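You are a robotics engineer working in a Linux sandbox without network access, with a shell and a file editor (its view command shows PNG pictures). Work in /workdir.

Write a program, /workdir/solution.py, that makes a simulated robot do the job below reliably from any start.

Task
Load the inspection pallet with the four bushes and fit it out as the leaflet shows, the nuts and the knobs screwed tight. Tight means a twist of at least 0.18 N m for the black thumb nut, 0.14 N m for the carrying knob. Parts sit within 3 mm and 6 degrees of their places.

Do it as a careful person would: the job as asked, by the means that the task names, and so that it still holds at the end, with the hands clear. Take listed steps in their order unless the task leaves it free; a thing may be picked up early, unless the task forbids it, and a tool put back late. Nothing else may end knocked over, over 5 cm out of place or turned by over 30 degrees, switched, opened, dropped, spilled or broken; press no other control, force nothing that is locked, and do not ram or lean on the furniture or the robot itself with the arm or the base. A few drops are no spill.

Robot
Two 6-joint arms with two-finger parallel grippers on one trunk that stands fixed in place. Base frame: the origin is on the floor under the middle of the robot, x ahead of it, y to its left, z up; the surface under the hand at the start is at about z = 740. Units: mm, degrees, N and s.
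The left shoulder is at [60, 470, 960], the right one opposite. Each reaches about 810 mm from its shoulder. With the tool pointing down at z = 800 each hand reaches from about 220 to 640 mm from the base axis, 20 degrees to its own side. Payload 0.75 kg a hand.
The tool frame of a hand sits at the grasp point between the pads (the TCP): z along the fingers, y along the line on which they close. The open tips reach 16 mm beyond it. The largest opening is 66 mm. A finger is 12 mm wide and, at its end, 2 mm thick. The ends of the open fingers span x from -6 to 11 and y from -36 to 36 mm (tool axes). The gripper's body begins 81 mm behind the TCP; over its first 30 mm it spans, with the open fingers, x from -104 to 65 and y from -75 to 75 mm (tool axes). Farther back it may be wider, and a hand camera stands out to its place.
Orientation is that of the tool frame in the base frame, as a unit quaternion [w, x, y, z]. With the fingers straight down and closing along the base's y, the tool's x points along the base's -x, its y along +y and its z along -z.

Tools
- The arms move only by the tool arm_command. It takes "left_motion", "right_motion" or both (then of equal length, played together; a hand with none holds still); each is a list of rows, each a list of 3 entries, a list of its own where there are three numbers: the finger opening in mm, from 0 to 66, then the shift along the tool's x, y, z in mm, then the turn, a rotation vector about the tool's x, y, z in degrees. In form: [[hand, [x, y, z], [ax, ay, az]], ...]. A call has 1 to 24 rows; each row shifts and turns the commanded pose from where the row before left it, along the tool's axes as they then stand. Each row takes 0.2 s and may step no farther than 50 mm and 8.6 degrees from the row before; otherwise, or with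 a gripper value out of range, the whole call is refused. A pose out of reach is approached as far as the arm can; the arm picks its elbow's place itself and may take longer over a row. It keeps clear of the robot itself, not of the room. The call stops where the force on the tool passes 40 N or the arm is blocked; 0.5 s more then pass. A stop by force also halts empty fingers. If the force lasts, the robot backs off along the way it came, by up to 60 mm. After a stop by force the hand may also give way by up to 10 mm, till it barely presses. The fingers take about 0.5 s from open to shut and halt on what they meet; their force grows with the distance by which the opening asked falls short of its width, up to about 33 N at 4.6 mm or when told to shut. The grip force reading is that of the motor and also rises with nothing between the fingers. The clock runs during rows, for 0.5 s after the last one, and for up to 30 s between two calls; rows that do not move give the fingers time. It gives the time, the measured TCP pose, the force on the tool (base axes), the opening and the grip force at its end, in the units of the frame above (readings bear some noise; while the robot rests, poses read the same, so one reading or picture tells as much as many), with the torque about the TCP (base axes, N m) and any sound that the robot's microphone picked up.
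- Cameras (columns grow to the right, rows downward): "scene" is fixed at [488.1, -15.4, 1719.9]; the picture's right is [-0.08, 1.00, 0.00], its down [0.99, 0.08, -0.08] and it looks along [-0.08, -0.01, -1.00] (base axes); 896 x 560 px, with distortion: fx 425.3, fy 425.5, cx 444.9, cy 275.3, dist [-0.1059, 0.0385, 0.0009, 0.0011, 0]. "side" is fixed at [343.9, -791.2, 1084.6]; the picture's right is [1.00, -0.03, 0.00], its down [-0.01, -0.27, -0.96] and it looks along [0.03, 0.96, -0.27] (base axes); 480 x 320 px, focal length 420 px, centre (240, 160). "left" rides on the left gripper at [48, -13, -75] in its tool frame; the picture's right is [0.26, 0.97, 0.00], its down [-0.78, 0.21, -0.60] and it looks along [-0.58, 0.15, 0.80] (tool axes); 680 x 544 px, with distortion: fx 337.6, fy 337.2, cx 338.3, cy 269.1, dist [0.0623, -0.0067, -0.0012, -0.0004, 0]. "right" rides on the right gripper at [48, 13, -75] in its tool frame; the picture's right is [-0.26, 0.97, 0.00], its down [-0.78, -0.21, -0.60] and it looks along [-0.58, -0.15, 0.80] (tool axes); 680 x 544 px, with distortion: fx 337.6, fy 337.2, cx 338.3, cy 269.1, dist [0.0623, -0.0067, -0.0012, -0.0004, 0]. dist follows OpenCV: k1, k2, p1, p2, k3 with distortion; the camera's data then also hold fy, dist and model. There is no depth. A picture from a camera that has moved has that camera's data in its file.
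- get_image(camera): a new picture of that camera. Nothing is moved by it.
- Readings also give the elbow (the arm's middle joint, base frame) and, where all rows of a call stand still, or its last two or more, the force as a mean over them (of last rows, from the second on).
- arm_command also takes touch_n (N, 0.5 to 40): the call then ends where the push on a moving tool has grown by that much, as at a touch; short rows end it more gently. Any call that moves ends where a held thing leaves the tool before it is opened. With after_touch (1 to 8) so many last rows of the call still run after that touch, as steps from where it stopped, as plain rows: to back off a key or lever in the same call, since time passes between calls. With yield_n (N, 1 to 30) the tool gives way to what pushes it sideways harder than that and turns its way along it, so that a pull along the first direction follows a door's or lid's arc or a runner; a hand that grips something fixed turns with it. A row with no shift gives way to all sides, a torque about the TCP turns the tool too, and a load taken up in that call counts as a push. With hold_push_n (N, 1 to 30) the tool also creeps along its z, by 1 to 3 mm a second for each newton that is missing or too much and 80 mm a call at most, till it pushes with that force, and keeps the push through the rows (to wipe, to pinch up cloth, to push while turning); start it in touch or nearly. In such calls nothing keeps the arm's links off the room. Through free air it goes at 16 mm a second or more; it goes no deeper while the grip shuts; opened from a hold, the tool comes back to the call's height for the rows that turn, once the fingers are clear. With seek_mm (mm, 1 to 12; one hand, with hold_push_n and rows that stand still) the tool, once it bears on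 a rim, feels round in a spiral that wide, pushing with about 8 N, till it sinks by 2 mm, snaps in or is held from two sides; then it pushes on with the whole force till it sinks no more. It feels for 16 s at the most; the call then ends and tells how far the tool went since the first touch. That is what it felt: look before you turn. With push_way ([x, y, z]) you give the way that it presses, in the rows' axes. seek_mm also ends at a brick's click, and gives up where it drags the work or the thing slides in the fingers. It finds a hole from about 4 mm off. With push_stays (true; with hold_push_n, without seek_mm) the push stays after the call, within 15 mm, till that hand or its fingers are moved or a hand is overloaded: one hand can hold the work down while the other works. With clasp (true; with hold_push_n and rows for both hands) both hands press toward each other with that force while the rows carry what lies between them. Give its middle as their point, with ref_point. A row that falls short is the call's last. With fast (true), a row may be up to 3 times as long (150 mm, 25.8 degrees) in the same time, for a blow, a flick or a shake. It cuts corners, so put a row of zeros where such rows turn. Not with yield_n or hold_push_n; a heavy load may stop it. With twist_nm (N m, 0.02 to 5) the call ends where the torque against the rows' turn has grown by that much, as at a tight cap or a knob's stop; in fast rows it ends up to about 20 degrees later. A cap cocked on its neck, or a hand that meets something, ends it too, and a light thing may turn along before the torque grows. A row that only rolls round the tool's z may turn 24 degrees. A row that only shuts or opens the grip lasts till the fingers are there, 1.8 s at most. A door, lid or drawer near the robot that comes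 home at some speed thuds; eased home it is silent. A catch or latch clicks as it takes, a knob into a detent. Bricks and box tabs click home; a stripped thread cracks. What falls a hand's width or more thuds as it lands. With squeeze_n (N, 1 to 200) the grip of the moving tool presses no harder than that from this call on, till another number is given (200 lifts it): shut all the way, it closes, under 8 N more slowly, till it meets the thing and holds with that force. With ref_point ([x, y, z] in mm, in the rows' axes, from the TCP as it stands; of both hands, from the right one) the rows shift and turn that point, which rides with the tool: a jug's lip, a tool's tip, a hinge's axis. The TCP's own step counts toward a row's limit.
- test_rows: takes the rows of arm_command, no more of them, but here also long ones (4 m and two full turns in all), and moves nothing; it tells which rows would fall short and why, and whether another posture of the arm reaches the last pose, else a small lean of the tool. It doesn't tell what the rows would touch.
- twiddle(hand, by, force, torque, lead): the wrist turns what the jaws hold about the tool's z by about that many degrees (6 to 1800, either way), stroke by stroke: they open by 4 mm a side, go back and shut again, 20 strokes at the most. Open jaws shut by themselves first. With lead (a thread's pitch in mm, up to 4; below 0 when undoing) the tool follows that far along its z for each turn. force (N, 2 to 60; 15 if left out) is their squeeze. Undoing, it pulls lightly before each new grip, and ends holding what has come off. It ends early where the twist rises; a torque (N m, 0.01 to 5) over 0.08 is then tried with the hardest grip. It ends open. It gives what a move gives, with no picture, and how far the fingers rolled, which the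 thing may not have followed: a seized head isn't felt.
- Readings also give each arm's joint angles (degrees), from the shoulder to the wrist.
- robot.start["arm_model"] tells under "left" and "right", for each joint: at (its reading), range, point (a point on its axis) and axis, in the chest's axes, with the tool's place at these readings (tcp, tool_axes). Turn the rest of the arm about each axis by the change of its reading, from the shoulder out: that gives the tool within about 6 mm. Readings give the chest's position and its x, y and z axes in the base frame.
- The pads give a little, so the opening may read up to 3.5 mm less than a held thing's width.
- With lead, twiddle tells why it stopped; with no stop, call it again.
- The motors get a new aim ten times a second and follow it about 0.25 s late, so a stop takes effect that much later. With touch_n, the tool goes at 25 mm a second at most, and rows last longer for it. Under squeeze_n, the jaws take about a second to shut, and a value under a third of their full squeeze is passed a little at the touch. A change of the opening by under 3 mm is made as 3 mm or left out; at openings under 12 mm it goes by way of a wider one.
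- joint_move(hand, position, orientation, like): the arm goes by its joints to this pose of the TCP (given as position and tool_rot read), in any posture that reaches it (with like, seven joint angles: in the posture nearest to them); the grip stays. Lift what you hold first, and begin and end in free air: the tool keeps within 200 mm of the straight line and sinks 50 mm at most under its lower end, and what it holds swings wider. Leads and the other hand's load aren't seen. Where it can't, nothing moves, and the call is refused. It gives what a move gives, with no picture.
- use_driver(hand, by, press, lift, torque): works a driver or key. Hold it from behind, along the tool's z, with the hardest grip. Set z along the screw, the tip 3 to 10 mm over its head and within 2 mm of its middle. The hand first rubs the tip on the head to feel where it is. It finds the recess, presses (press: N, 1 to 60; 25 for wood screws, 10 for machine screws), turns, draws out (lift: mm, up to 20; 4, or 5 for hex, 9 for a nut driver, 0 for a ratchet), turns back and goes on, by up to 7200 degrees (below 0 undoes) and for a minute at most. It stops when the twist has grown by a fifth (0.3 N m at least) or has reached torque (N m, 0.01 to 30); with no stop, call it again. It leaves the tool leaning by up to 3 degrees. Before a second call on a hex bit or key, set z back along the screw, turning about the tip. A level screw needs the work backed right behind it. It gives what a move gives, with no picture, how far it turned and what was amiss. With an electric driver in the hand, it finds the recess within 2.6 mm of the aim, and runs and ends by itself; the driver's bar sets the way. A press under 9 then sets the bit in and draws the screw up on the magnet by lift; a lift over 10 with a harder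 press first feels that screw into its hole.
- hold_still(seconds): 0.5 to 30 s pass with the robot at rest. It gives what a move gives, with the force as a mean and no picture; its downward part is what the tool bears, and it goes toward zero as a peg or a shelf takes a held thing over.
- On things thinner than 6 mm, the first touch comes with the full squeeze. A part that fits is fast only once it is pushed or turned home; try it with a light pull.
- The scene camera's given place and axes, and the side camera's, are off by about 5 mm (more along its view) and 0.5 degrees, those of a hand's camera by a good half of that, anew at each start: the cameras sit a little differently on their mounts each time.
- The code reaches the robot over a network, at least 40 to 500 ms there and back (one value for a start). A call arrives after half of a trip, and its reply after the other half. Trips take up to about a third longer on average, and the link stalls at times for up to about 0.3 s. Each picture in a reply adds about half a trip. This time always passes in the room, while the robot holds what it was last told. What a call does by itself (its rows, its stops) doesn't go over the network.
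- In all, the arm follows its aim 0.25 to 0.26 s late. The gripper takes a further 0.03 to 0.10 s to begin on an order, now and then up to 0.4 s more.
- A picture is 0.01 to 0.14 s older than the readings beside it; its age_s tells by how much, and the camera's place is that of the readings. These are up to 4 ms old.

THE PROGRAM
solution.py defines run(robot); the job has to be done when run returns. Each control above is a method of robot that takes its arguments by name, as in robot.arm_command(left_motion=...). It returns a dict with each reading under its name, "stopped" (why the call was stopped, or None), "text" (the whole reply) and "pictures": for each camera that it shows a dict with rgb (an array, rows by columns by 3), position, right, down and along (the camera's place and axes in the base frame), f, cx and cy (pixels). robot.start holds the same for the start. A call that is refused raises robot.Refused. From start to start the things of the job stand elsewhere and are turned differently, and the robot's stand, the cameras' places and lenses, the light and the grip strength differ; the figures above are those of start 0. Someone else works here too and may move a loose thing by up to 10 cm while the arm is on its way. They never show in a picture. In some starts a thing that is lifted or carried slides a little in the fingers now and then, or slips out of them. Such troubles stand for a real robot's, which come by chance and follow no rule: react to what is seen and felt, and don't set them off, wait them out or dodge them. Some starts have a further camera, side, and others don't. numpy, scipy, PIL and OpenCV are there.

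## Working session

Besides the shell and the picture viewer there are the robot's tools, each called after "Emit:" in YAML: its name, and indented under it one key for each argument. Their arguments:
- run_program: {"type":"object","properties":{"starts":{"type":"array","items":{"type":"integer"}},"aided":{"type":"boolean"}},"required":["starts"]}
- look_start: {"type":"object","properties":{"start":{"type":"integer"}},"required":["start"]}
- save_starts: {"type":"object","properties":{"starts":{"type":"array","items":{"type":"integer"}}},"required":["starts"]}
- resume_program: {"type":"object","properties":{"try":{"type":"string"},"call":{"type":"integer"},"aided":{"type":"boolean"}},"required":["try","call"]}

Start 0 reads:
time: 0.0
left_position: [266.1, 113.5, 1084.4]
left_tool_rot: [-0.004, 0.002, 1.0, 0.005]
left_ft_force: [-1.2, -0.6, -1.1]
left_wrist_torque: [0.02, -0.01, -0.02]
left_opening: 66.0
left_grip_force: 0.1
left_joint angles: [59.9, 11.3, 0.0, 70.7, 0.1, 98.7, 59.7]
left_elbow: [119.2, 369.1, 1242.9]
right_position: [340.4, -90.9, 982.0]
right_tool_rot: [-0.005, -0.002, 1.0, -0.008]
right_ft_force: [-0.1, -0.2, -0.7]
right_wrist_torque: [0.03, -0.04, 0.0]
right_opening: 66.0
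right_grip_force: 0.1
right_joint angles: [53.5, 24.0, 0.0, 71.3, 0.0, 85.7, 53.2]
right_elbow: [164.9, -328.0, 1210.0]
chest position: [-0.1, -0.1, 960.1]
chest axes: [[1.0, 0.0, 0.0], [0.0, 1.0, 0.0], [0.0, 0.0, 1.0]]
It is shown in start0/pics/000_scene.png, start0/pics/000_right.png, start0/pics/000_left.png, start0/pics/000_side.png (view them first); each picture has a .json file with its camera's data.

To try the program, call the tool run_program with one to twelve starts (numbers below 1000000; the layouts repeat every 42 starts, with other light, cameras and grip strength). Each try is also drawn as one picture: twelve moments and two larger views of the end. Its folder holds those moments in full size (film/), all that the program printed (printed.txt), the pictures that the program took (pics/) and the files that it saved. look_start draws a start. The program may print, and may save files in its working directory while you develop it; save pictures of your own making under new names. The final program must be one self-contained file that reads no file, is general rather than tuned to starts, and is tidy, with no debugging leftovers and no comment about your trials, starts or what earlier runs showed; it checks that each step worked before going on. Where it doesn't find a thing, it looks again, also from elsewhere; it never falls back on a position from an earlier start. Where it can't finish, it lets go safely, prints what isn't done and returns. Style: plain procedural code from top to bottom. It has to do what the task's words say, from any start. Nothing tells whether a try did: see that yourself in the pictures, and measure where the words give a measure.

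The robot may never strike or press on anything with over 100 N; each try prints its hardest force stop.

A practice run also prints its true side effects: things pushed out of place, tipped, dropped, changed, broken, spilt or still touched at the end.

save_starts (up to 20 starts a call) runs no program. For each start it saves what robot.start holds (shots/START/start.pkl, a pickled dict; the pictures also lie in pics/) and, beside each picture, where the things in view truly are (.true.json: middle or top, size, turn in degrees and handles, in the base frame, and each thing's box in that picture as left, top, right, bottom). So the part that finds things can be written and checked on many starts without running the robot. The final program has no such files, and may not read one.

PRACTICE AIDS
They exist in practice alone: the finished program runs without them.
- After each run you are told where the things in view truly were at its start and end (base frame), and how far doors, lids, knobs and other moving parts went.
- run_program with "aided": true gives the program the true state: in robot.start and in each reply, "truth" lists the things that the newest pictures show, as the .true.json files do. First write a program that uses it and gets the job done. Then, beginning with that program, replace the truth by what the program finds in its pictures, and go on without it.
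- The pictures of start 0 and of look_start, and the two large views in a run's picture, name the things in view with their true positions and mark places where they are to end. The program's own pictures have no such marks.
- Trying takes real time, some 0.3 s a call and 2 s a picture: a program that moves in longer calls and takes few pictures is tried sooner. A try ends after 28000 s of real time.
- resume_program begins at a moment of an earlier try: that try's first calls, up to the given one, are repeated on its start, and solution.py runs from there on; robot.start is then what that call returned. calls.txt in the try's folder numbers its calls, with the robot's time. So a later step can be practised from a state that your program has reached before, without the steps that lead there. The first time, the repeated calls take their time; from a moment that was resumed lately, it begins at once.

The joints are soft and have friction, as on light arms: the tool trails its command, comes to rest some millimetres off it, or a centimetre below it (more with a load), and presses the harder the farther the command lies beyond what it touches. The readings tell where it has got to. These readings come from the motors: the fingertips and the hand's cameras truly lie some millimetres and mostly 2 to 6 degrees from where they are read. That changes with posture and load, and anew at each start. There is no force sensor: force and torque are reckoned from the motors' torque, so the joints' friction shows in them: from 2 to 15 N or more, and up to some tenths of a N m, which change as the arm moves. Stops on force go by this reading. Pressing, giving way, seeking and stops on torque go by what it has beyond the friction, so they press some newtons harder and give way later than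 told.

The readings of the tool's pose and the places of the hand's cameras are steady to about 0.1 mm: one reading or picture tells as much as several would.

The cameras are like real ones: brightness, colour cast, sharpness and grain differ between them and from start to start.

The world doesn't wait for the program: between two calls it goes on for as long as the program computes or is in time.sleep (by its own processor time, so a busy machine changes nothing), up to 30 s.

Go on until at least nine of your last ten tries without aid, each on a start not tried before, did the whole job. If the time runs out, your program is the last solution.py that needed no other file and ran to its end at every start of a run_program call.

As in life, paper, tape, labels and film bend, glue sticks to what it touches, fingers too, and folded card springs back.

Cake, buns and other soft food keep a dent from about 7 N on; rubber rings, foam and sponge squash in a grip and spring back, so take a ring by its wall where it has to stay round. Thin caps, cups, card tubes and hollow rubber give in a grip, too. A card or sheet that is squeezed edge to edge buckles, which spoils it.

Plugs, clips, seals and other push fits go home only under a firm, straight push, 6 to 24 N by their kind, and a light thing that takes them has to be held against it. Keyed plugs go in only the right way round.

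```bash
cd /workdir; ls -laR . | head -50; for f in start0/pics/*.json; do echo $f; cat $f; echo; done; nproc; free -g
```

```text
.:
total 16
drwxr-xr-x  4 agent agent 4096 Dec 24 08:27 .
drwxr-xr-x 22 root  root  4096 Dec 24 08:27 ..
drwxr-xr-x  2 agent agent 4096 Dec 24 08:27 pics
drwxr-xr-x  3 agent agent 4096 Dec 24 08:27 start0

./pics:
total 8
drwxr-xr-x 2 agent agent 4096 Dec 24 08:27 .
drwxr-xr-x 4 agent agent 4096 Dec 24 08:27 ..

./start0:
total 12
drwxr-xr-x 3 agent agent 4096 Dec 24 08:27 .
drwxr-xr-x 4 agent agent 4096 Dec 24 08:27 ..
drwxr-xr-x 2 agent agent 4096 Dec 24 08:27 pics

./start0/pics:
total 1896
drwxr-xr-x 2 agent agent   4096 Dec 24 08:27 .
drwxr-xr-x 3 agent agent   4096 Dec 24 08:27 ..
-rw-r--r-- 1 agent agent    275 Jan  1  1970 000_left.json
-rw-r--r-- 1 agent agent 496211 Jan  1  1970 000_left.png
-rw-r--r-- 1 agent agent    278 Jan  1  1970 000_right.json
-rw-r--r-- 1 agent agent 525036 Jan  1  1970 000_right.png
-rw-r--r-- 1 agent agent    274 Jan  1  1970 000_scene.json
-rw-r--r-- 1 agent agent 645246 Jan  1  1970 000_scene.png
-rw-r--r-- 1 agent agent    196 Jan  1  1970 000_side.json
-rw-r--r-- 1 agent agent 240404 Jan  1  1970 000_side.png
start0/pics/000_left.json
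{"position": [218.5, 100.1, 1158.6], "right": [-0.2531, 0.9674, 0.0121], "down": [0.7808, 0.1969, 0.593], "along": [0.5713, 0.1596, -0.8051], "f": 337.6, "cx": 338.3, "cy": 269.1, "fy": 337.2, "dist": [0.0623, -0.0067, -0.0012, -0.0004, 0], "model": "radial", "age_s": 0.129}
start0/pics/000_right.json
{"position": [293.4, -77.5, 1056.8], "right": [0.2512, 0.9678, -0.0162], "down": [0.7828, -0.1933, 0.5915], "along": [0.5694, -0.1612, -0.8061], "f": 337.6, "cx": 338.3, "cy": 269.1, "fy": 337.2, "dist": [0.0623, -0.0067, -0.0012, -0.0004, 0], "model": "radial", "age_s": 0.132}
start0/pics/000_scene.json
{"position": [488.1, -15.4, 1719.9], "right": [-0.0807, 0.9967, 0.0], "down": [0.9937, 0.0804, -0.0785], "along": [-0.0783, -0.0063, -0.9969], "f": 425.3, "cx": 444.9, "cy": 275.3, "fy": 425.5, "dist": [-0.1059, 0.0385, 0.0009, 0.0011, 0], "model": "radial", "age_s": 0.096}
start0/pics/000_side.json
{"position": [343.9, -791.2, 1084.6], "right": [0.9996, -0.0269, 0.0], "down": [-0.0071, -0.265, -0.9642], "along": [0.0259, 0.9639, -0.2651], "f": 419.8, "cx": 240.0, "cy": 160.0, "age_s": 0.114}
2
               total        used        free      shared  buff/cache   available
Mem:               3           0           3           0           0           3
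Swap:              0           0           0
```

View /workdir/start0/pics/000_scene.png

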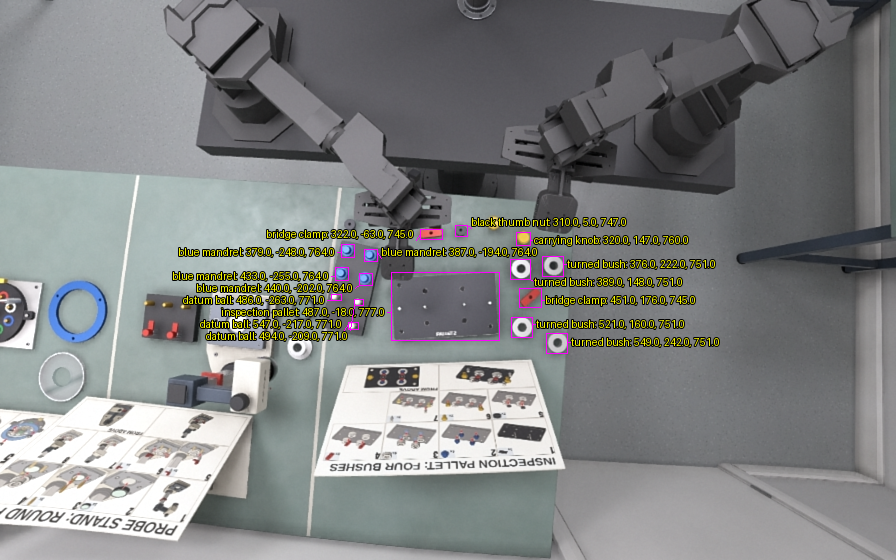

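View /workdir/start0/pics/000_right.png

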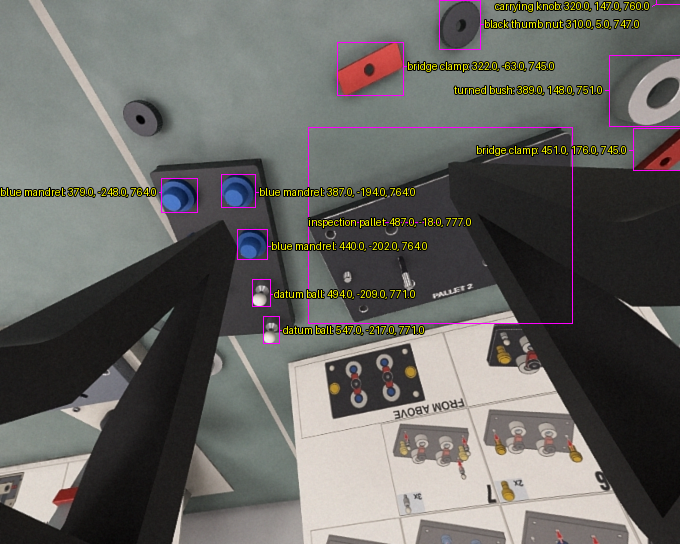

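View /workdir/start0/pics/000_left.png

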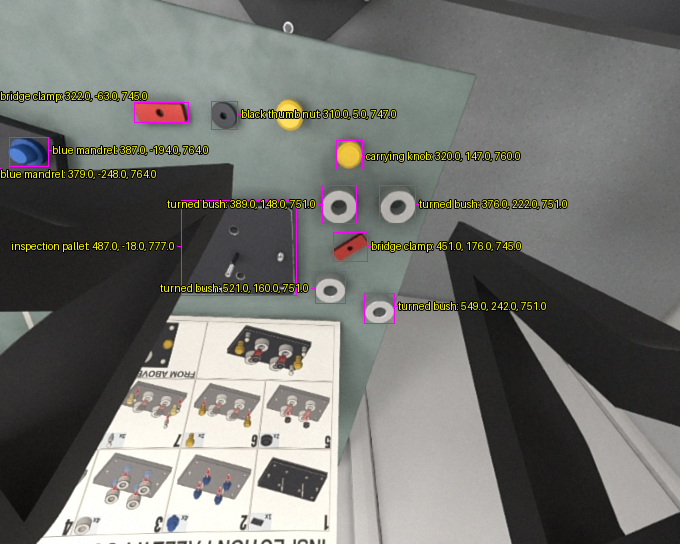

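View /workdir/start0/pics/000_side.png

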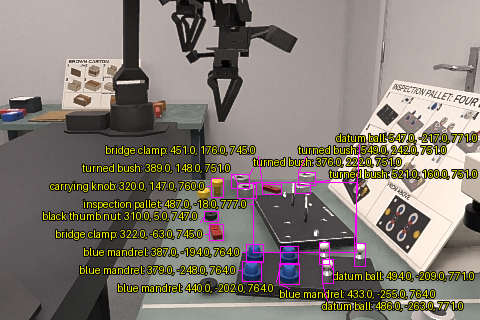

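Emit:
save_starts:
  starts: [0,1,2,3,4,5,6,7,8,9,10,11,12,13,14,15,16,17,18,19]

```text
shots/0: start.pkl, pics/000_scene.true.json, pics/000_right.true.json, pics/000_left.true.json, pics/000_side.true.json
shots/1: start.pkl, pics/000_scene.true.json, pics/000_right.true.json, pics/000_left.true.json, pics/000_side.true.json
shots/2: start.pkl, pics/000_scene.true.json, pics/000_right.true.json, pics/000_left.true.json, pics/000_side.true.json
shots/3: start.pkl, pics/000_scene.true.json, pics/000_right.true.json, pics/000_left.true.json, pics/000_side.true.json
shots/4: start.pkl, pics/000_scene.true.json, pics/000_right.true.json, pics/000_left.true.json, pics/000_side.true.json
shots/5: start.pkl, pics/000_scene.true.json, pics/000_right.true.json, pics/000_left.true.json, pics/000_side.true.json
shots/6: start.pkl, pics/000_scene.true.json, pics/000_right.true.json, pics/000_left.true.json, pics/000_side.true.json
shots/7: start.pkl, pics/000_scene.true.json, pics/000_right.true.json, pics/000_left.true.json, pics/000_side.true.json
shots/8: start.pkl, pics/000_scene.true.json, pics/000_right.true.json, pics/000_left.true.json, pics/000_side.true.json
shots/9: start.pkl, pics/000_scene.true.json, pics/000_right.true.json, pics/000_left.true.json, pics/000_side.true.json
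shots/10: start.pkl, pics/000_scene.true.json, pics/000_right.true.json, pics/000_left.true.json, pics/000_side.true.json
shots/11: start.pkl, pics/000_scene.true.json, pics/000_right.true.json, pics/000_left.true.json, pics/000_side.true.json
shots/12: start.pkl, pics/000_scene.true.json, pics/000_right.true.json, pics/000_left.true.json, pics/000_side.true.json
shots/13: start.pkl, pics/000_scene.true.json, pics/000_right.true.json, pics/000_left.true.json, pics/000_side.true.json
shots/14: start.pkl, pics/000_scene.true.json, pics/000_right.true.json, pics/000_left.true.json, pics/000_side.true.json
shots/15: start.pkl, pics/000_scene.true.json, pics/000_right.true.json, pics/000_left.true.json, pics/000_side.true.json
shots/16: start.pkl, pics/000_scene.true.json, pics/000_right.true.json, pics/000_left.true.json, pics/000_side.true.json
shots/17: start.pkl, pics/000_scene.true.json, pics/000_right.true.json, pics/000_left.true.json, pics/000_side.true.json
shots/18: start.pkl, pics/000_scene.true.json, pics/000_right.true.json, pics/000_left.true.json, pics/000_side.true.json
shots/19: start.pkl, pics/000_scene.true.json, pics/000_right.true.json, pics/000_left.true.json, pics/000_side.true.json
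```

Emit:
look_start:
  start: 1

```text
time: 0.0
left_position: [405.9, 205.3, 996.5]
left_tool_rot: [-0.007, 0.001, 1.0, 0.004]
left_ft_force: [0.0, -0.4, -0.1]
left_wrist_torque: [-0.02, 0.03, -0.01]
left_opening: 66.0
left_grip_force: 0.1
left_joint angles: [37.4, 16.2, 0.0, 80.6, 0.1, 84.2, 37.2]
left_elbow: [172.0, 384.0, 1231.2]
right_position: [333.2, -115.7, 1018.5]
right_tool_rot: [-0.004, -0.002, 1.0, -0.006]
right_ft_force: [-1.1, 0.0, 0.0]
right_wrist_torque: [0.0, 0.0, -0.01]
right_opening: 66.0
right_grip_force: 0.1
right_joint angles: [52.4, 18.3, 0.0, 73.2, 0.0, 89.4, 52.1]
right_elbow: [151.8, -351.1, 1226.0]
chest position: [-0.1, -0.1, 959.8]
chest axes: [[1.0, 0.0, 0.0], [0.0, 1.0, 0.0], [0.0, 0.0, 1.0]]
pictures: runs/002_start1/pics/000_scene.png, runs/002_start1/pics/000_right.png, runs/002_start1/pics/000_left.png, runs/002_start1/pics/000_side.png
```

```bash
cd /workdir; ls shots/0/pics; for f in shots/0/pics/*.true.json; do echo $f; cat $f; echo; done; python3 -c "
import pickle
d=pickle.load(open('shots/0/start.pkl','rb'))
for k,v in d.items():
    if k!='pictures': print(k, v)
for k,v in d['pictures'].items(): print(k,{a:(b if a!='rgb' else b.shape) for a,b in v.items()})
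"; python3 -c "import cv2,scipy,numpy,sys; print(cv2.__version__,scipy.__version__,numpy.__version__,sys.version)"; pip list 2>/dev/null
```

```text
000_left.json
000_left.png
000_left.true.json
000_right.json
000_right.png
000_right.true.json
000_scene.json
000_scene.png
000_scene.true.json
000_side.json
000_side.png
000_side.true.json
shots/0/pics/000_left.true.json
{"time_s": 0.0, "things": [{"name": "inspection pallet", "centre": [487.0, -18.0, 777.0], "size": [236.0, 140.0, 73.0], "yaw": 98.0, "tilt": 0, "foot_top_z": [740.0, 813.0], "box": [181, 200, 296, 295]}, {"name": "blue mandrel", "centre": [387.0, -194.0, 764.0], "size": [28.0, 28.0, 33.0], "yaw": 82.0, "tilt": 0, "foot_top_z": [748.0, 781.0], "box": [9, 137, 48, 166]}, {"name": "turned bush", "centre": [389.0, 148.0, 751.0], "size": [44.0, 44.0, 22.0], "yaw": 93.0, "tilt": 0, "foot_top_z": [740.0, 762.0], "box": [322, 185, 356, 223]}, {"name": "blue mandrel", "centre": [379.0, -248.0, 764.0], "size": [28.0, 28.0, 33.0], "yaw": 82.0, "tilt": 0, "foot_top_z": [748.0, 781.0], "box": [-17, 130, -12, 146]}, {"name": "turned bush", "centre": [376.0, 222.0, 751.0], "size": [44.0, 44.0, 22.0], "yaw": -68.0, "tilt": 0, "foot_top_z": [740.0, 762.0], "box": [379, 185, 415, 223]}, {"name": "blue mandrel", "centre": [440.0, -202.0, 764.0], "size": [28.0, 28.0, 33.0], "yaw": 82.0, "tilt": 0, "foot_top_z": [748.0, 781.0]}, {"name": "turned bush", "centre": [521.0, 160.0, 751.0], "size": [44.0, 44.0, 22.0], "yaw": 101.0, "tilt": 0, "foot_top_z": [740.0, 762.0], "box": [315, 271, 345, 303]}, {"name": "blue mandrel", "centre": [433.0, -255.0, 764.0], "size": [28.0, 28.0, 33.0], "yaw": 82.0, "tilt": 0, "foot_top_z": [748.0, 781.0]}, {"name": "turned bush", "centre": [549.0, 242.0, 751.0], "size": [44.0, 44.0, 22.0], "yaw": -167.0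, "tilt": 0, "foot_top_z": [740.0, 762.0], "box": [364, 293, 394, 323]}, {"name": "datum ball", "centre": [494.0, -209.0, 771.0], "size": [14.0, 14.0, 46.0], "yaw": 82.0, "tilt": 0, "foot_top_z": [748.0, 794.0]}, {"name": "datum ball", "centre": [486.0, -263.0, 771.0], "size": [14.0, 14.0, 46.0], "yaw": 82.0, "tilt": 0, "foot_top_z": [748.0, 794.0]}, {"name": "datum ball", "centre": [547.0, -217.0, 771.0], "size": [14.0, 14.0, 46.0], "yaw": 82.0, "tilt": 0, "foot_top_z": [748.0, 794.0]}, {"name": "bridge clamp", "centre": [322.0, -63.0, 745.0], "size": [18.0, 50.0, 10.0], "yaw": 11.0, "tilt": 0, "foot_top_z": [740.0, 750.0], "box": [134, 102, 188, 122]}, {"name": "bridge clamp", "centre": [451.0, 176.0, 745.0], "size": [18.0, 50.0, 10.0], "yaw": -135.0, "tilt": 0, "foot_top_z": [740.0, 750.0], "box": [333, 232, 367, 261]}, {"name": "black thumb nut", "centre": [310.0, 5.0, 747.0], "size": [26.0, 26.0, 14.0], "yaw": 141.0, "tilt": 0, "foot_top_z": [740.0, 754.0], "box": [211, 101, 237, 129]}, {"name": "carrying knob", "centre": [320.0, 147.0, 760.0], "size": [28.0, 28.0, 40.0], "yaw": -72.0, "tilt": 0, "foot_top_z": [740.0, 780.0], "box": [336, 140, 362, 169]}]}
shots/0/pics/000_right.true.json
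{"time_s": 0.0, "things": [{"name": "inspection pallet", "centre": [487.0, -18.0, 777.0], "size": [236.0, 140.0, 73.0], "yaw": 98.0, "tilt": 0, "foot_top_z": [740.0, 813.0], "box": [308, 127, 572, 323]}, {"name": "blue mandrel", "centre": [387.0, -194.0, 764.0], "size": [28.0, 28.0, 33.0], "yaw": 82.0, "tilt": 0, "foot_top_z": [748.0, 781.0], "box": [221, 174, 255, 207]}, {"name": "turned bush", "centre": [389.0, 148.0, 751.0], "size": [44.0, 44.0, 22.0], "yaw": 93.0, "tilt": 0, "foot_top_z": [740.0, 762.0], "box": [609, 55, 696, 126]}, {"name": "blue mandrel", "centre": [379.0, -248.0, 764.0], "size": [28.0, 28.0, 33.0], "yaw": 82.0, "tilt": 0, "foot_top_z": [748.0, 781.0], "box": [161, 178, 197, 212]}, {"name": "turned bush", "centre": [376.0, 222.0, 751.0], "size": [44.0, 44.0, 22.0], "yaw": -68.0, "tilt": 0, "foot_top_z": [740.0, 762.0]}, {"name": "blue mandrel", "centre": [440.0, -202.0, 764.0], "size": [28.0, 28.0, 33.0], "yaw": 82.0, "tilt": 0, "foot_top_z": [748.0, 781.0], "box": [237, 229, 267, 259]}, {"name": "turned bush", "centre": [521.0, 160.0, 751.0], "size": [44.0, 44.0, 22.0], "yaw": 101.0, "tilt": 0, "foot_top_z": [740.0, 762.0]}, {"name": "blue mandrel", "centre": [433.0, -255.0, 764.0], "size": [28.0, 28.0, 33.0], "yaw": 82.0, "tilt": 0, "foot_top_z": [748.0, 781.0]}, {"name": "turned bush", "centre": [549.0, 242.0, 751.0], "size": [44.0, 44.0, 22.0], "yaw": -167.0, "tilt": 0, "foot_top_z": [740.0, 762.0]}, {"name": "datum ball", "centre": [494.0, -209.0, 771.0], "size": [14.0, 14.0, 46.0], "yaw": 82.0, "tilt": 0, "foot_top_z": [748.0, 794.0], "box": [252, 279, 270, 306]}, {"name": "datum ball", "centre": [486.0, -263.0, 771.0], "size": [14.0, 14.0, 46.0], "yaw": 82.0, "tilt": 0, "foot_top_z": [748.0, 794.0]}, {"name": "datum ball", "centre": [547.0,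 -217.0, 771.0], "size": [14.0, 14.0, 46.0], "yaw": 82.0, "tilt": 0, "foot_top_z": [748.0, 794.0], "box": [263, 316, 279, 343]}, {"name": "bridge clamp", "centre": [322.0, -63.0, 745.0], "size": [18.0, 50.0, 10.0], "yaw": 11.0, "tilt": 0, "foot_top_z": [740.0, 750.0], "box": [337, 42, 403, 95]}, {"name": "bridge clamp", "centre": [451.0, 176.0, 745.0], "size": [18.0, 50.0, 10.0], "yaw": -135.0, "tilt": 0, "foot_top_z": [740.0, 750.0], "box": [633, 128, 693, 170]}, {"name": "black thumb nut", "centre": [310.0, 5.0, 747.0], "size": [26.0, 26.0, 14.0], "yaw": 141.0, "tilt": 0, "foot_top_z": [740.0, 754.0], "box": [439, 0, 480, 49]}, {"name": "carrying knob", "centre": [320.0, 147.0, 760.0], "size": [28.0, 28.0, 40.0], "yaw": -72.0, "tilt": 0, "foot_top_z": [740.0, 780.0], "box": [656, -21, 700, 4]}]}
shots/0/pics/000_scene.true.json
{"time_s": 0.0, "things": [{"name": "inspection pallet", "centre": [487.0, -18.0, 777.0], "size": [236.0, 140.0, 73.0], "yaw": 98.0, "tilt": 0, "foot_top_z": [740.0, 813.0], "box": [391, 272, 499, 340]}, {"name": "blue mandrel", "centre": [387.0, -194.0, 764.0], "size": [28.0, 28.0, 33.0], "yaw": 82.0, "tilt": 0, "foot_top_z": [748.0, 781.0], "box": [364, 249, 377, 261]}, {"name": "turned bush", "centre": [389.0, 148.0, 751.0], "size": [44.0, 44.0, 22.0], "yaw": 93.0, "tilt": 0, "foot_top_z": [740.0, 762.0], "box": [510, 259, 530, 279]}, {"name": "blue mandrel", "centre": [379.0, -248.0, 764.0], "size": [28.0, 28.0, 33.0], "yaw": 82.0, "tilt": 0, "foot_top_z": [748.0, 781.0], "box": [341, 244, 354, 257]}, {"name": "turned bush", "centre": [376.0, 222.0, 751.0], "size": [44.0, 44.0, 22.0], "yaw": -68.0, "tilt": 0, "foot_top_z": [740.0, 762.0], "box": [542, 256, 563, 276]}, {"name": "blue mandrel", "centre": [440.0, -202.0, 764.0], "size": [28.0,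 28.0, 33.0], "yaw": 82.0, "tilt": 0, "foot_top_z": [748.0, 781.0], "box": [359, 273, 372, 285]}, {"name": "turned bush", "centre": [521.0, 160.0, 751.0], "size": [44.0, 44.0, 22.0], "yaw": 101.0, "tilt": 0, "foot_top_z": [740.0, 762.0], "box": [511, 317, 532, 337]}, {"name": "blue mandrel", "centre": [433.0, -255.0, 764.0], "size": [28.0, 28.0, 33.0], "yaw": 82.0, "tilt": 0, "foot_top_z": [748.0, 781.0], "box": [335, 267, 348, 280]}, {"name": "turned bush", "centre": [549.0, 242.0, 751.0], "size": [44.0, 44.0, 22.0], "yaw": -167.0, "tilt": 0, "foot_top_z": [740.0, 762.0], "box": [546, 333, 567, 353]}, {"name": "datum ball", "centre": [494.0, -209.0, 771.0], "size": [14.0, 14.0, 46.0], "yaw": 82.0, "tilt": 0, "foot_top_z": [748.0, 794.0], "box": [354, 299, 363, 305]}, {"name": "datum ball", "centre": [486.0, -263.0, 771.0], "size": [14.0, 14.0, 46.0], "yaw": 82.0, "tilt": 0, "foot_top_z": [748.0, 794.0], "box": [331, 294, 341, 300]}, {"name": "datum ball", "centre": [547.0, -217.0, 771.0], "size": [14.0, 14.0, 46.0], "yaw": 82.0, "tilt": 0, "foot_top_z": [748.0, 794.0], "box": [348, 322, 358, 329]}, {"name": "bridge clamp", "centre": [322.0, -63.0, 745.0], "size": [18.0, 50.0, 10.0], "yaw": 11.0, "tilt": 0, "foot_top_z": [740.0, 750.0], "box": [420, 229, 442, 239]}, {"name": "bridge clamp", "centre": [451.0, 176.0, 745.0], "size": [18.0, 50.0, 10.0], "yaw": -135.0, "tilt": 0, "foot_top_z": [740.0, 750.0], "box": [519, 288, 541, 307]}, {"name": "black thumb nut", "centre": [310.0, 5.0, 747.0], "size": [26.0, 26.0, 14.0], "yaw": 141.0, "tilt": 0, "foot_top_z": [740.0, 754.0], "box": [455, 225, 467, 236]}, {"name": "carrying knob", "centre": [320.0, 147.0, 760.0], "size": [28.0, 28.0, 40.0], "yaw": -72.0, "tilt": 0, "foot_top_z": [740.0, 780.0], "box": [516, 232, 530, 245]}]}
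shots/0/pics/000_side.true.json
{"time_s": 0.0, "things": [{"name": "inspection pallet", "centre": [487.0, -18.0, 777.0], "size": [236.0, 140.0, 73.0], "yaw": 98.0, "tilt": 0, "foot_top_z": [740.0, 813.0], "box": [253, 182, 356, 252]}, {"name": "blue mandrel", "centre": [387.0, -194.0, 764.0], "size": [28.0, 28.0, 33.0], "yaw": 82.0, "tilt": 0, "foot_top_z": [748.0, 781.0], "box": [246, 244, 263, 262]}, {"name": "turned bush", "centre": [389.0, 148.0, 751.0], "size": [44.0, 44.0, 22.0], "yaw": 93.0, "tilt": 0, "foot_top_z": [740.0, 762.0], "box": [237, 183, 256, 198]}, {"name": "blue mandrel", "centre": [379.0, -248.0, 764.0], "size": [28.0, 28.0, 33.0], "yaw": 82.0, "tilt": 0, "foot_top_z": [748.0, 781.0], "box": [242, 261, 261, 281]}, {"name": "turned bush", "centre": [376.0, 222.0, 751.0], "size": [44.0, 44.0, 22.0], "yaw": -68.0, "tilt": 0, "foot_top_z": [740.0, 762.0], "box": [231, 174, 249, 188]}, {"name": "blue mandrel", "centre": [440.0, -202.0, 764.0], "size": [28.0, 28.0, 33.0], "yaw": 82.0, "tilt": 0, "foot_top_z": [748.0, 781.0], "box": [280, 246, 298, 264]}, {"name": "turned bush", "centre": [521.0, 160.0, 751.0], "size": [44.0, 44.0, 22.0], "yaw": 101.0, "tilt": 0, "foot_top_z": [740.0, 762.0], "box": [295, 182, 310, 193]}, {"name": "blue mandrel", "centre": [433.0, -255.0, 764.0], "size": [28.0, 28.0, 33.0], "yaw": 82.0, "tilt": 0, "foot_top_z": [748.0, 781.0], "box": [279, 263, 299, 284]}, {"name": "turned bush", "centre": [549.0, 242.0, 751.0], "size": [44.0, 44.0, 22.0], "yaw": -167.0, "tilt": 0, "foot_top_z": [740.0, 762.0], "box": [298, 172, 315, 185]}, {"name": "datum ball", "centre": [494.0, -209.0, 771.0], "size": [14.0, 14.0, 46.0], "yaw": 82.0, "tilt": 0, "foot_top_z": [748.0, 794.0], "box": [319, 242, 329, 264]}, {"name": "datum ball", "centre":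 [486.0, -263.0, 771.0], "size": [14.0, 14.0, 46.0], "yaw": 82.0, "tilt": 0, "foot_top_z": [748.0, 794.0], "box": [322, 259, 333, 283]}, {"name": "datum ball", "centre": [547.0, -217.0, 771.0], "size": [14.0, 14.0, 46.0], "yaw": 82.0, "tilt": 0, "foot_top_z": [748.0, 794.0], "box": [354, 243, 365, 266]}, {"name": "bridge clamp", "centre": [322.0, -63.0, 745.0], "size": [18.0, 50.0, 10.0], "yaw": 11.0, "tilt": 0, "foot_top_z": [740.0, 750.0], "box": [209, 224, 223, 240]}, {"name": "bridge clamp", "centre": [451.0, 176.0, 745.0], "size": [18.0, 50.0, 10.0], "yaw": -135.0, "tilt": 0, "foot_top_z": [740.0, 750.0], "box": [262, 184, 281, 194]}, {"name": "black thumb nut", "centre": [310.0, 5.0, 747.0], "size": [26.0, 26.0, 14.0], "yaw": 141.0, "tilt": 0, "foot_top_z": [740.0, 754.0], "box": [204, 211, 218, 221]}, {"name": "carrying knob", "centre": [320.0, 147.0, 760.0], "size": [28.0, 28.0, 40.0], "yaw": -72.0, "tilt": 0, "foot_top_z": [740.0, 780.0], "box": [211, 178, 223, 197]}]}
stopped None
text time: 0.0
left_position: [266.1, 113.5, 1084.4]
left_tool_rot: [-0.004, 0.002, 1.0, 0.005]
left_ft_force: [-1.2, -0.6, -1.1]
left_wrist_torque: [0.02, -0.01, -0.02]
left_opening: 66.0
left_grip_force: 0.1
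left_joint angles: [59.9, 11.3, 0.0, 70.7, 0.1, 98.7, 59.7]
left_elbow: [119.2, 369.1, 1242.9]
right_position: [340.4, -90.9, 982.0]
right_tool_rot: [-0.005, -0.002, 1.0, -0.008]
right_ft_force: [-0.1, -0.2, -0.7]
right_wrist_torque: [0.03, -0.04, 0.0]
right_opening: 66.0
right_grip_force: 0.1
right_joint angles: [53.5, 24.0, 0.0, 71.3, 0.0, 85.7, 53.2]
right_elbow: [164.9, -328.0, 1210.0]
chest position: [-0.1, -0.1, 960.1]
chest axes: [[1.0, 0.0, 0.0], [0.0, 1.0, 0.0], [0.0, 0.0, 1.0]]
time 0.0
left_position [266.1, 113.5, 1084.4]
left_tool_rot [-0.004, 0.002, 1.0, 0.005]
left_ft_force [-1.2, -0.6, -1.1]
left_wrist_torque [0.02, -0.01, -0.02]
left_opening 66.0
left_grip_force 0.1
left_joint angles [59.9, 11.3, 0.0, 70.7, 0.1, 98.7, 59.7]
left_elbow [119.2, 369.1, 1242.9]
right_position [340.4, -90.9, 982.0]
right_tool_rot [-0.005, -0.002, 1.0, -0.008]
right_ft_force [-0.1, -0.2, -0.7]
right_wrist_torque [0.03, -0.04, 0.0]
right_opening 66.0
right_grip_force 0.1
right_joint angles [53.5, 24.0, 0.0, 71.3, 0.0, 85.7, 53.2]
right_elbow [164.9, -328.0, 1210.0]
chest position [-0.1, -0.1, 960.1]
chest axes [[1.0, 0.0, 0.0], [0.0, 1.0, 0.0], [0.0, 0.0, 1.0]]
arm_model {'left': {'at': [59.92, 11.3, 0.0, 70.71, 0.13, 98.71, 59.7], 'range': [[-175.0, 175.0], [-104.0, 70.0], [0.0, 0.0], [2.0, 178.0], [-175.0, 175.0], [-105.0, 126.0], [-175.0, 175.0]], 'point': [[60.0, 470.0, -48.1], [60.0, 470.0, 0.0], [60.0, 470.0, 0.0], [118.7, 368.6, 282.5], [218.0, 197.2, 310.3], [267.6, 111.5, 324.2], [266.8, 112.5, 219.5]], 'axis': [[0.0, 0.0, -1.0], [0.8653, 0.5012, 0.0], [0.0, 0.0, 0.0], [0.8653, 0.5012, 0.0], [-0.4963, 0.8569, -0.139], [0.8655, 0.5009, -0.0023], [0.0083, -0.0097, 0.9999]], 'slides': [False, False, False, False, False, False, False], 'tcp': [266.0, 113.4, 124.5], 'tool_axes':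 [[-1.0, 0.0034, 0.0076], [0.0035, 0.9999, 0.0097], [-0.0075, 0.0097, -0.9999]]}, 'right': {'at': [53.54, 24.01, 0.0, 71.34, -0.01, 85.71, 53.24], 'range': [[-175.0, 175.0], [-104.0, 70.0], [0.0, 0.0], [2.0, 178.0], [-175.0, 175.0], [-105.0, 126.0], [-175.0, 175.0]], 'point': [[60.0, -470.0, -48.0], [60.0, -470.0, 0.0], [60.0, -470.0, 0.0], [164.9, -328.1, 249.8], [283.2, -167.9, 231.2], [342.4, -87.9, 221.8], [341.3, -89.4, 117.1]], 'axis': [[0.0, 0.0, 1.0], [-0.8042, 0.5943, 0.0], [0.0, 0.0, 0.0], [-0.8042, 0.5943, 0.0], [0.5917, 0.8007, -0.0933], [-0.8042, 0.5943, -0.0002], [-0.0109, -0.015, -0.9998]], 'slides': [False, False, False, False, False, False, False], 'tcp': [340.3, -90.9, 22.1], 'tool_axes': [[-0.9999, -0.0043, 0.0101], [-0.0044, 0.9999, -0.015], [-0.0101, -0.015, -0.9998]]}}
scene {'position': array([ 488.1,  -15.4, 1719.9]), 'right': array([-0.0807,  0.9967,  0.    ]), 'down': array([ 0.9937,  0.0804, -0.0785]), 'along': array([-0.0783, -0.0063, -0.9969]), 'f': 425.3, 'cx': 444.9, 'cy': 275.3, 'fy': 425.5, 'dist': array([-0.1059,  0.0385,  0.0009,  0.0011,  0.    ]), 'model': 'radial', 'age_s': 0.096, 'rgb': (560, 896, 3)}
right {'position': array([ 293.4,  -77.5, 1056.8]), 'right': array([ 0.2512,  0.9678, -0.0162]), 'down': array([ 0.7828, -0.1933,  0.5915]), 'along': array([ 0.5694, -0.1612, -0.8061]), 'f': 337.6, 'cx': 338.3, 'cy': 269.1, 'fy': 337.2, 'dist': array([ 0.0623, -0.0067, -0.0012, -0.0004,  0.    ]), 'model': 'radial', 'age_s': 0.132, 'rgb': (544, 680, 3)}
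left {'position': array([ 218.5,  100.1, 1158.6]), 'right': array([-0.2531,  0.9674,  0.0121]), 'down': array([0.7808, 0.1969, 0.593 ]), 'along': array([ 0.5713,  0.1596, -0.8051]), 'f': 337.6, 'cx': 338.3, 'cy': 269.1, 'fy': 337.2, 'dist': array([ 0.0623, -0.0067, -0.0012, -0.0004,  0.    ]), 'model': 'radial', 'age_s': 0.129, 'rgb': (544, 680, 3)}
side {'position': array([ 343.9, -791.2, 1084.6]), 'right': array([ 0.9996, -0.0269,  0.    ]), 'down': array([-0.0071, -0.265 , -0.9642]), 'along': array([ 0.0259,  0.9639, -0.2651]), 'f': 419.8, 'cx': 240.0, 'cy': 160.0, 'age_s': 0.114, 'rgb': (320, 480, 3)}
4.12.0 1.16.1 2.3.5 3.13.15 (main, Aug  5 2026, 12:25:43) [GCC 15.3.0]
```

View /workdir/runs/002_start1/pics/000_scene.png

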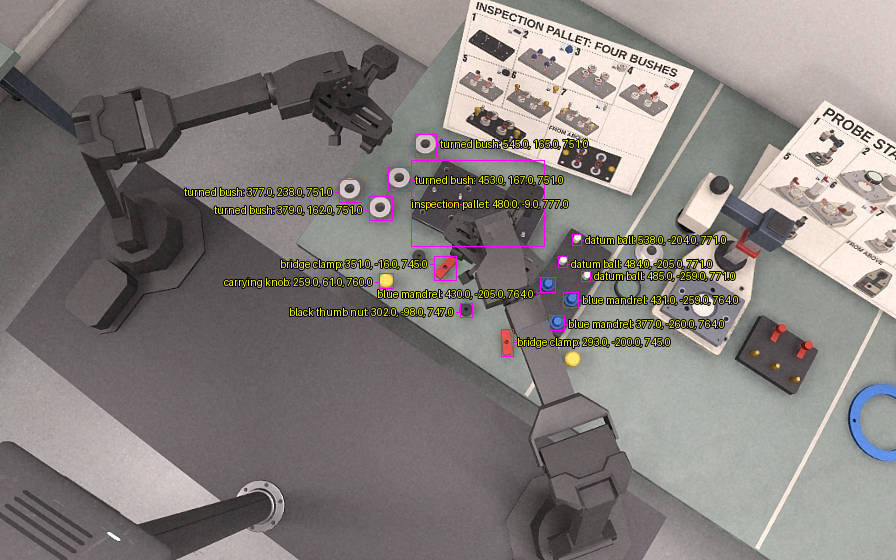

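```bash
cd /workdir; mkdir -p dev v; cat > dev/common.py <<'E'
import pickle, json, numpy as np, cv2
def load(s):
    return pickle.load(open(f'/workdir/shots/{s}/start.pkl','rb'))
def truth(s,cam='scene'):
    return json.load(open(f'/workdir/shots/{s}/pics/000_{cam}.true.json'))['things']
def proj(p,P):
    P=np.asarray(P,float)
    R=np.array([p['right'],p['down'],p['along']])
    q=(P-np.array(p['position']))@R.T
    x=q[...,0]/q[...,2];y=q[...,1]/q[...,2]
    if 'dist' in p:
        k1,k2,p1,p2,k3=p['dist']
        r=x*x+y*y
        g=1+k1*r+k2*r*r+k3*r**3
        x,y=x*g+2*p1*x*y+p2*(r+2*x*x),y*g+p1*(r+2*y*y)+2*p2*x*y
    return np.stack([p['f']*x+p['cx'],p.get('fy',p['f'])*y+p['cy']],-1)
def ortho(p,x0,x1,y0,y1,z,s=1.0):
    xs=np.arange(x1,x0,-1/s);ys=np.arange(y1,y0,-1/s)
    X,Y=np.meshgrid(xs,ys,indexing='ij')
    uv=proj(p,np.stack([X,Y,np.full_like(X,z)],-1)).astype(np.float32)
    return cv2.remap(p['rgb'],uv[...,0],uv[...,1],cv2.INTER_CUBIC)
def save(n,im): cv2.imwrite('/workdir/v/'+n,np.ascontiguousarray(im[...,::-1]) if im.ndim==3 else im)
def tile(ims,n):
    while len(ims)%n: ims=ims+[np.zeros_like(ims[0])]
    return np.vstack([np.hstack(ims[i:i+n]) for i in range(0,len(ims),n)])
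E
cat > dev/a.py <<'E'
from common import *
ims=[]
for s in range(20):
    d=load(s);p=d['pictures']['scene']
    print(s,list(d['pictures']),p['position'],p['along'],p['f'],p['rgb'].shape,d['left_position'],d['right_position'])
    im=ortho(p,180,700,-380,380,750,0.62);cv2.putText(im,str(s),(5,20),0,0.7,(255,255,0),2)
    ims.append(im)
save('m.png',tile(ims,4))
for s in range(20):
    t=truth(s)
    print(s,len(t),[(x['centre'],x['yaw'],x['size']) for x in t if 'pallet' in x['name']], set((x['name'],tuple(x['size'])) for x in t if 'pallet' not in x['name'])if s<3 else '')
E
cd dev; python3 a.py
```

```text
0 ['scene', 'right', 'left', 'side'] [ 488.1  -15.4 1719.9] [-0.0783 -0.0063 -0.9969] 425.3 (560, 896, 3) [266.1, 113.5, 1084.4] [340.4, -90.9, 982.0]
1 ['scene', 'right', 'left', 'side'] [  85.5 -205.1 2064.5] [ 0.1908  0.1301 -0.973 ] 676.9 (560, 896, 3) [405.9, 205.3, 996.5] [333.2, -115.7, 1018.5]
2 ['scene', 'right', 'left', 'side'] [  53.2 -373.6 2067.7] [ 0.2457  0.1704 -0.9543] 686.6 (560, 896, 3) [347.4, 57.5, 991.7] [332.4, -251.6, 1023.8]
3 ['scene', 'right', 'left', 'side'] [ 612.8 -192.5 1743.2] [-0.2461  0.0332 -0.9687] 532.6 (560, 896, 3) [347.0, 60.5, 1001.9] [364.0, -204.1, 1031.4]
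4 ['scene', 'right', 'left', 'side'] [ 313.1 -172.9 1768.1] [ 0.1396  0.144  -0.9797] 569.2 (560, 896, 3) [347.1, 59.3, 1019.3] [348.2, -230.8, 1084.7]
5 ['scene', 'right', 'left', 'side'] [  42.6 -192.4 2094.5] [ 0.3211  0.1479 -0.9354] 686.6 (560, 896, 3) [403.0, 286.0, 1002.3] [275.0, -85.7, 1049.3]
6 ['scene', 'right', 'left', 'side'] [ 512.1  -90.3 1809. ] [-0.1581  0.0807 -0.9841] 513.4 (560, 896, 3) [271.8, 98.1, 1066.6] [336.4, -104.1, 980.0]
7 ['scene', 'right', 'left', 'side'] [ 246.5 -154.1 2089.7] [ 0.1224  0.1008 -0.9873] 686.6 (560, 896, 3) [327.6, 131.2, 1045.6] [374.3, -183.4, 1005.1]
8 ['scene', 'right', 'left', 'side'] [ 707.5 -275.  1672.6] [-0.317   0.1315 -0.9393] 521.7 (560, 896, 3) [343.6, 77.5, 1024.3] [348.7, -229.3, 1062.3]
9 ['scene', 'right', 'left', 'side'] [  75.6  -55.3 2098.7] [ 0.2338  0.0306 -0.9718] 686.6 (560, 896, 3) [314.8, 161.8, 1059.9] [269.4, -101.9, 1059.4]
10 ['scene', 'right', 'left', 'side'] [ 115.2 -164.1 2108.2] [ 0.2521  0.1412 -0.9573] 686.6 (560, 896, 3) [365.4, 200.9, 1005.9] [328.2, -129.2, 1044.4]
11 ['scene', 'right', 'left', 'side'] [ 155.4 -337.3 1689. ] [ 0.2333  0.2247 -0.9461] 500.9 (560, 896, 3) [278.8, 75.9, 1063.4] [448.9, -340.3, 1019.5]
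12 ['scene', 'right', 'left', 'side'] [ 538.8   89.5 1700.2] [-0.2151 -0.0718 -0.974 ] 517.1 (560, 896, 3) [393.5, 252.9, 1039.8] [346.0, -67.6, 995.9]
13 ['scene', 'right', 'left', 'side'] [ 716.6 -364.3 2038.2] [-0.2345  0.2628 -0.9359] 686.6 (560, 896, 3) [339.8, 95.1, 1046.5] [352.3, -223.2, 1025.2]
14 ['scene', 'right', 'left', 'side'] [ 649.5 -216.2 2017.6] [-0.2248  0.2263 -0.9478] 686.6 (560, 896, 3) [408.6, 295.3, 1039.6] [276.1, -82.3, 1042.8]
15 ['scene', 'right', 'left', 'side'] [ 120.2 -157.9 1699. ] [ 0.3291  0.0264 -0.9439] 601.4 (560, 896, 3) [277.1, 81.4, 1058.9] [422.3, -336.2, 1035.4]
16 ['scene', 'right', 'left', 'side'] [ 644.5 -247.6 2092.9] [-0.1625  0.1049 -0.9811] 686.6 (560, 896, 3) [340.8, 89.9, 998.7] [395.0, -241.8, 989.5]
17 ['scene', 'right', 'left', 'side'] [  36.6 -258.3 2025.2] [ 0.2803  0.2846 -0.9167] 686.6 (560, 896, 3) [432.2, 316.2, 1011.9] [345.7, -68.3, 1025.1]
18 ['scene', 'right', 'left', 'side'] [  81.7 -386.2 2023.1] [ 0.2503  0.249  -0.9356] 686.6 (560, 896, 3) [284.9, 42.2, 1041.3] [382.6, -265.7, 977.3]
19 ['scene', 'right', 'left', 'side'] [ 312.  -175.5 1735.3] [ 0.1323  0.2914 -0.9474] 613.3 (560, 896, 3) [412.9, 255.3, 1033.8] [285.9, -38.3, 1045.6]
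0 16 [([487.0, -18.0, 777.0], 98.0, [236.0, 140.0, 73.0])] {('blue mandrel', (28.0, 28.0, 33.0)), ('turned bush', (44.0, 44.0, 22.0)), ('black thumb nut', (26.0, 26.0, 14.0)), ('datum ball', (14.0, 14.0, 46.0)), ('carrying knob', (28.0, 28.0, 40.0)), ('bridge clamp', (18.0, 50.0, 10.0))}
1 16 [([480.0, -9.0, 777.0], -84.0, [236.0, 140.0, 73.0])] {('blue mandrel', (28.0, 28.0, 33.0)), ('turned bush', (44.0, 44.0, 22.0)), ('black thumb nut', (26.0, 26.0, 14.0)), ('datum ball', (14.0, 14.0, 46.0)), ('carrying knob', (28.0, 28.0, 40.0)), ('bridge clamp', (18.0, 50.0, 10.0))}
2 16 [([452.0, -228.0, 777.0], -88.0, [236.0, 140.0, 73.0])] {('blue mandrel', (28.0, 28.0, 33.0)), ('turned bush', (44.0, 44.0, 22.0)), ('black thumb nut', (26.0, 26.0, 14.0)), ('datum ball', (14.0, 14.0, 46.0)), ('carrying knob', (28.0, 28.0, 40.0)), ('bridge clamp', (18.0, 50.0, 10.0))}
3 16 [([509.0, -165.0, 777.0], -90.0, [236.0, 140.0, 73.0])] 
4 16 [([578.0, -122.0, 777.0], -99.0, [236.0, 140.0, 73.0])] 
5 16 [([452.0, -86.0, 777.0], -88.0, [236.0, 140.0, 73.0])] 
6 16 [([538.0, -84.0, 777.0], -92.0, [236.0, 140.0, 73.0])] 
7 16 [([506.0, -127.0, 777.0], -91.0, [236.0, 140.0, 73.0])] 
8 16 [([551.0, -184.0, 777.0], -95.0, [236.0, 140.0, 73.0])] 
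9 16 [([501.0, 27.0, 777.0], -88.0, [236.0, 140.0, 73.0])] 
10 16 [([522.0, -62.0, 777.0], -94.0, [236.0, 140.0, 73.0])] 
11 16 [([453.0, -113.0, 777.0], -89.0, [236.0, 140.0, 73.0])] 
12 16 [([469.0, -27.0, 777.0], -84.0, [236.0, 140.0, 73.0])] 
13 16 [([496.0, -84.0, 777.0], -86.0, [236.0, 140.0, 73.0])] 
14 16 [([462.0, 78.0, 777.0], -84.0, [236.0, 140.0, 73.0])] 
15 16 [([505.0, -129.0, 777.0], -88.0, [236.0, 140.0, 73.0])] 
16 16 [([539.0, -117.0, 777.0], -81.0, [236.0, 140.0, 73.0])] 
17 16 [([468.0, -31.0, 777.0], -86.0, [236.0, 140.0, 73.0])] 
18 16 [([480.0, -126.0, 777.0], -93.0, [236.0, 140.0, 73.0])] 
19 16 [([509.0, 35.0, 777.0], -90.0, [236.0, 140.0, 73.0])] 
```

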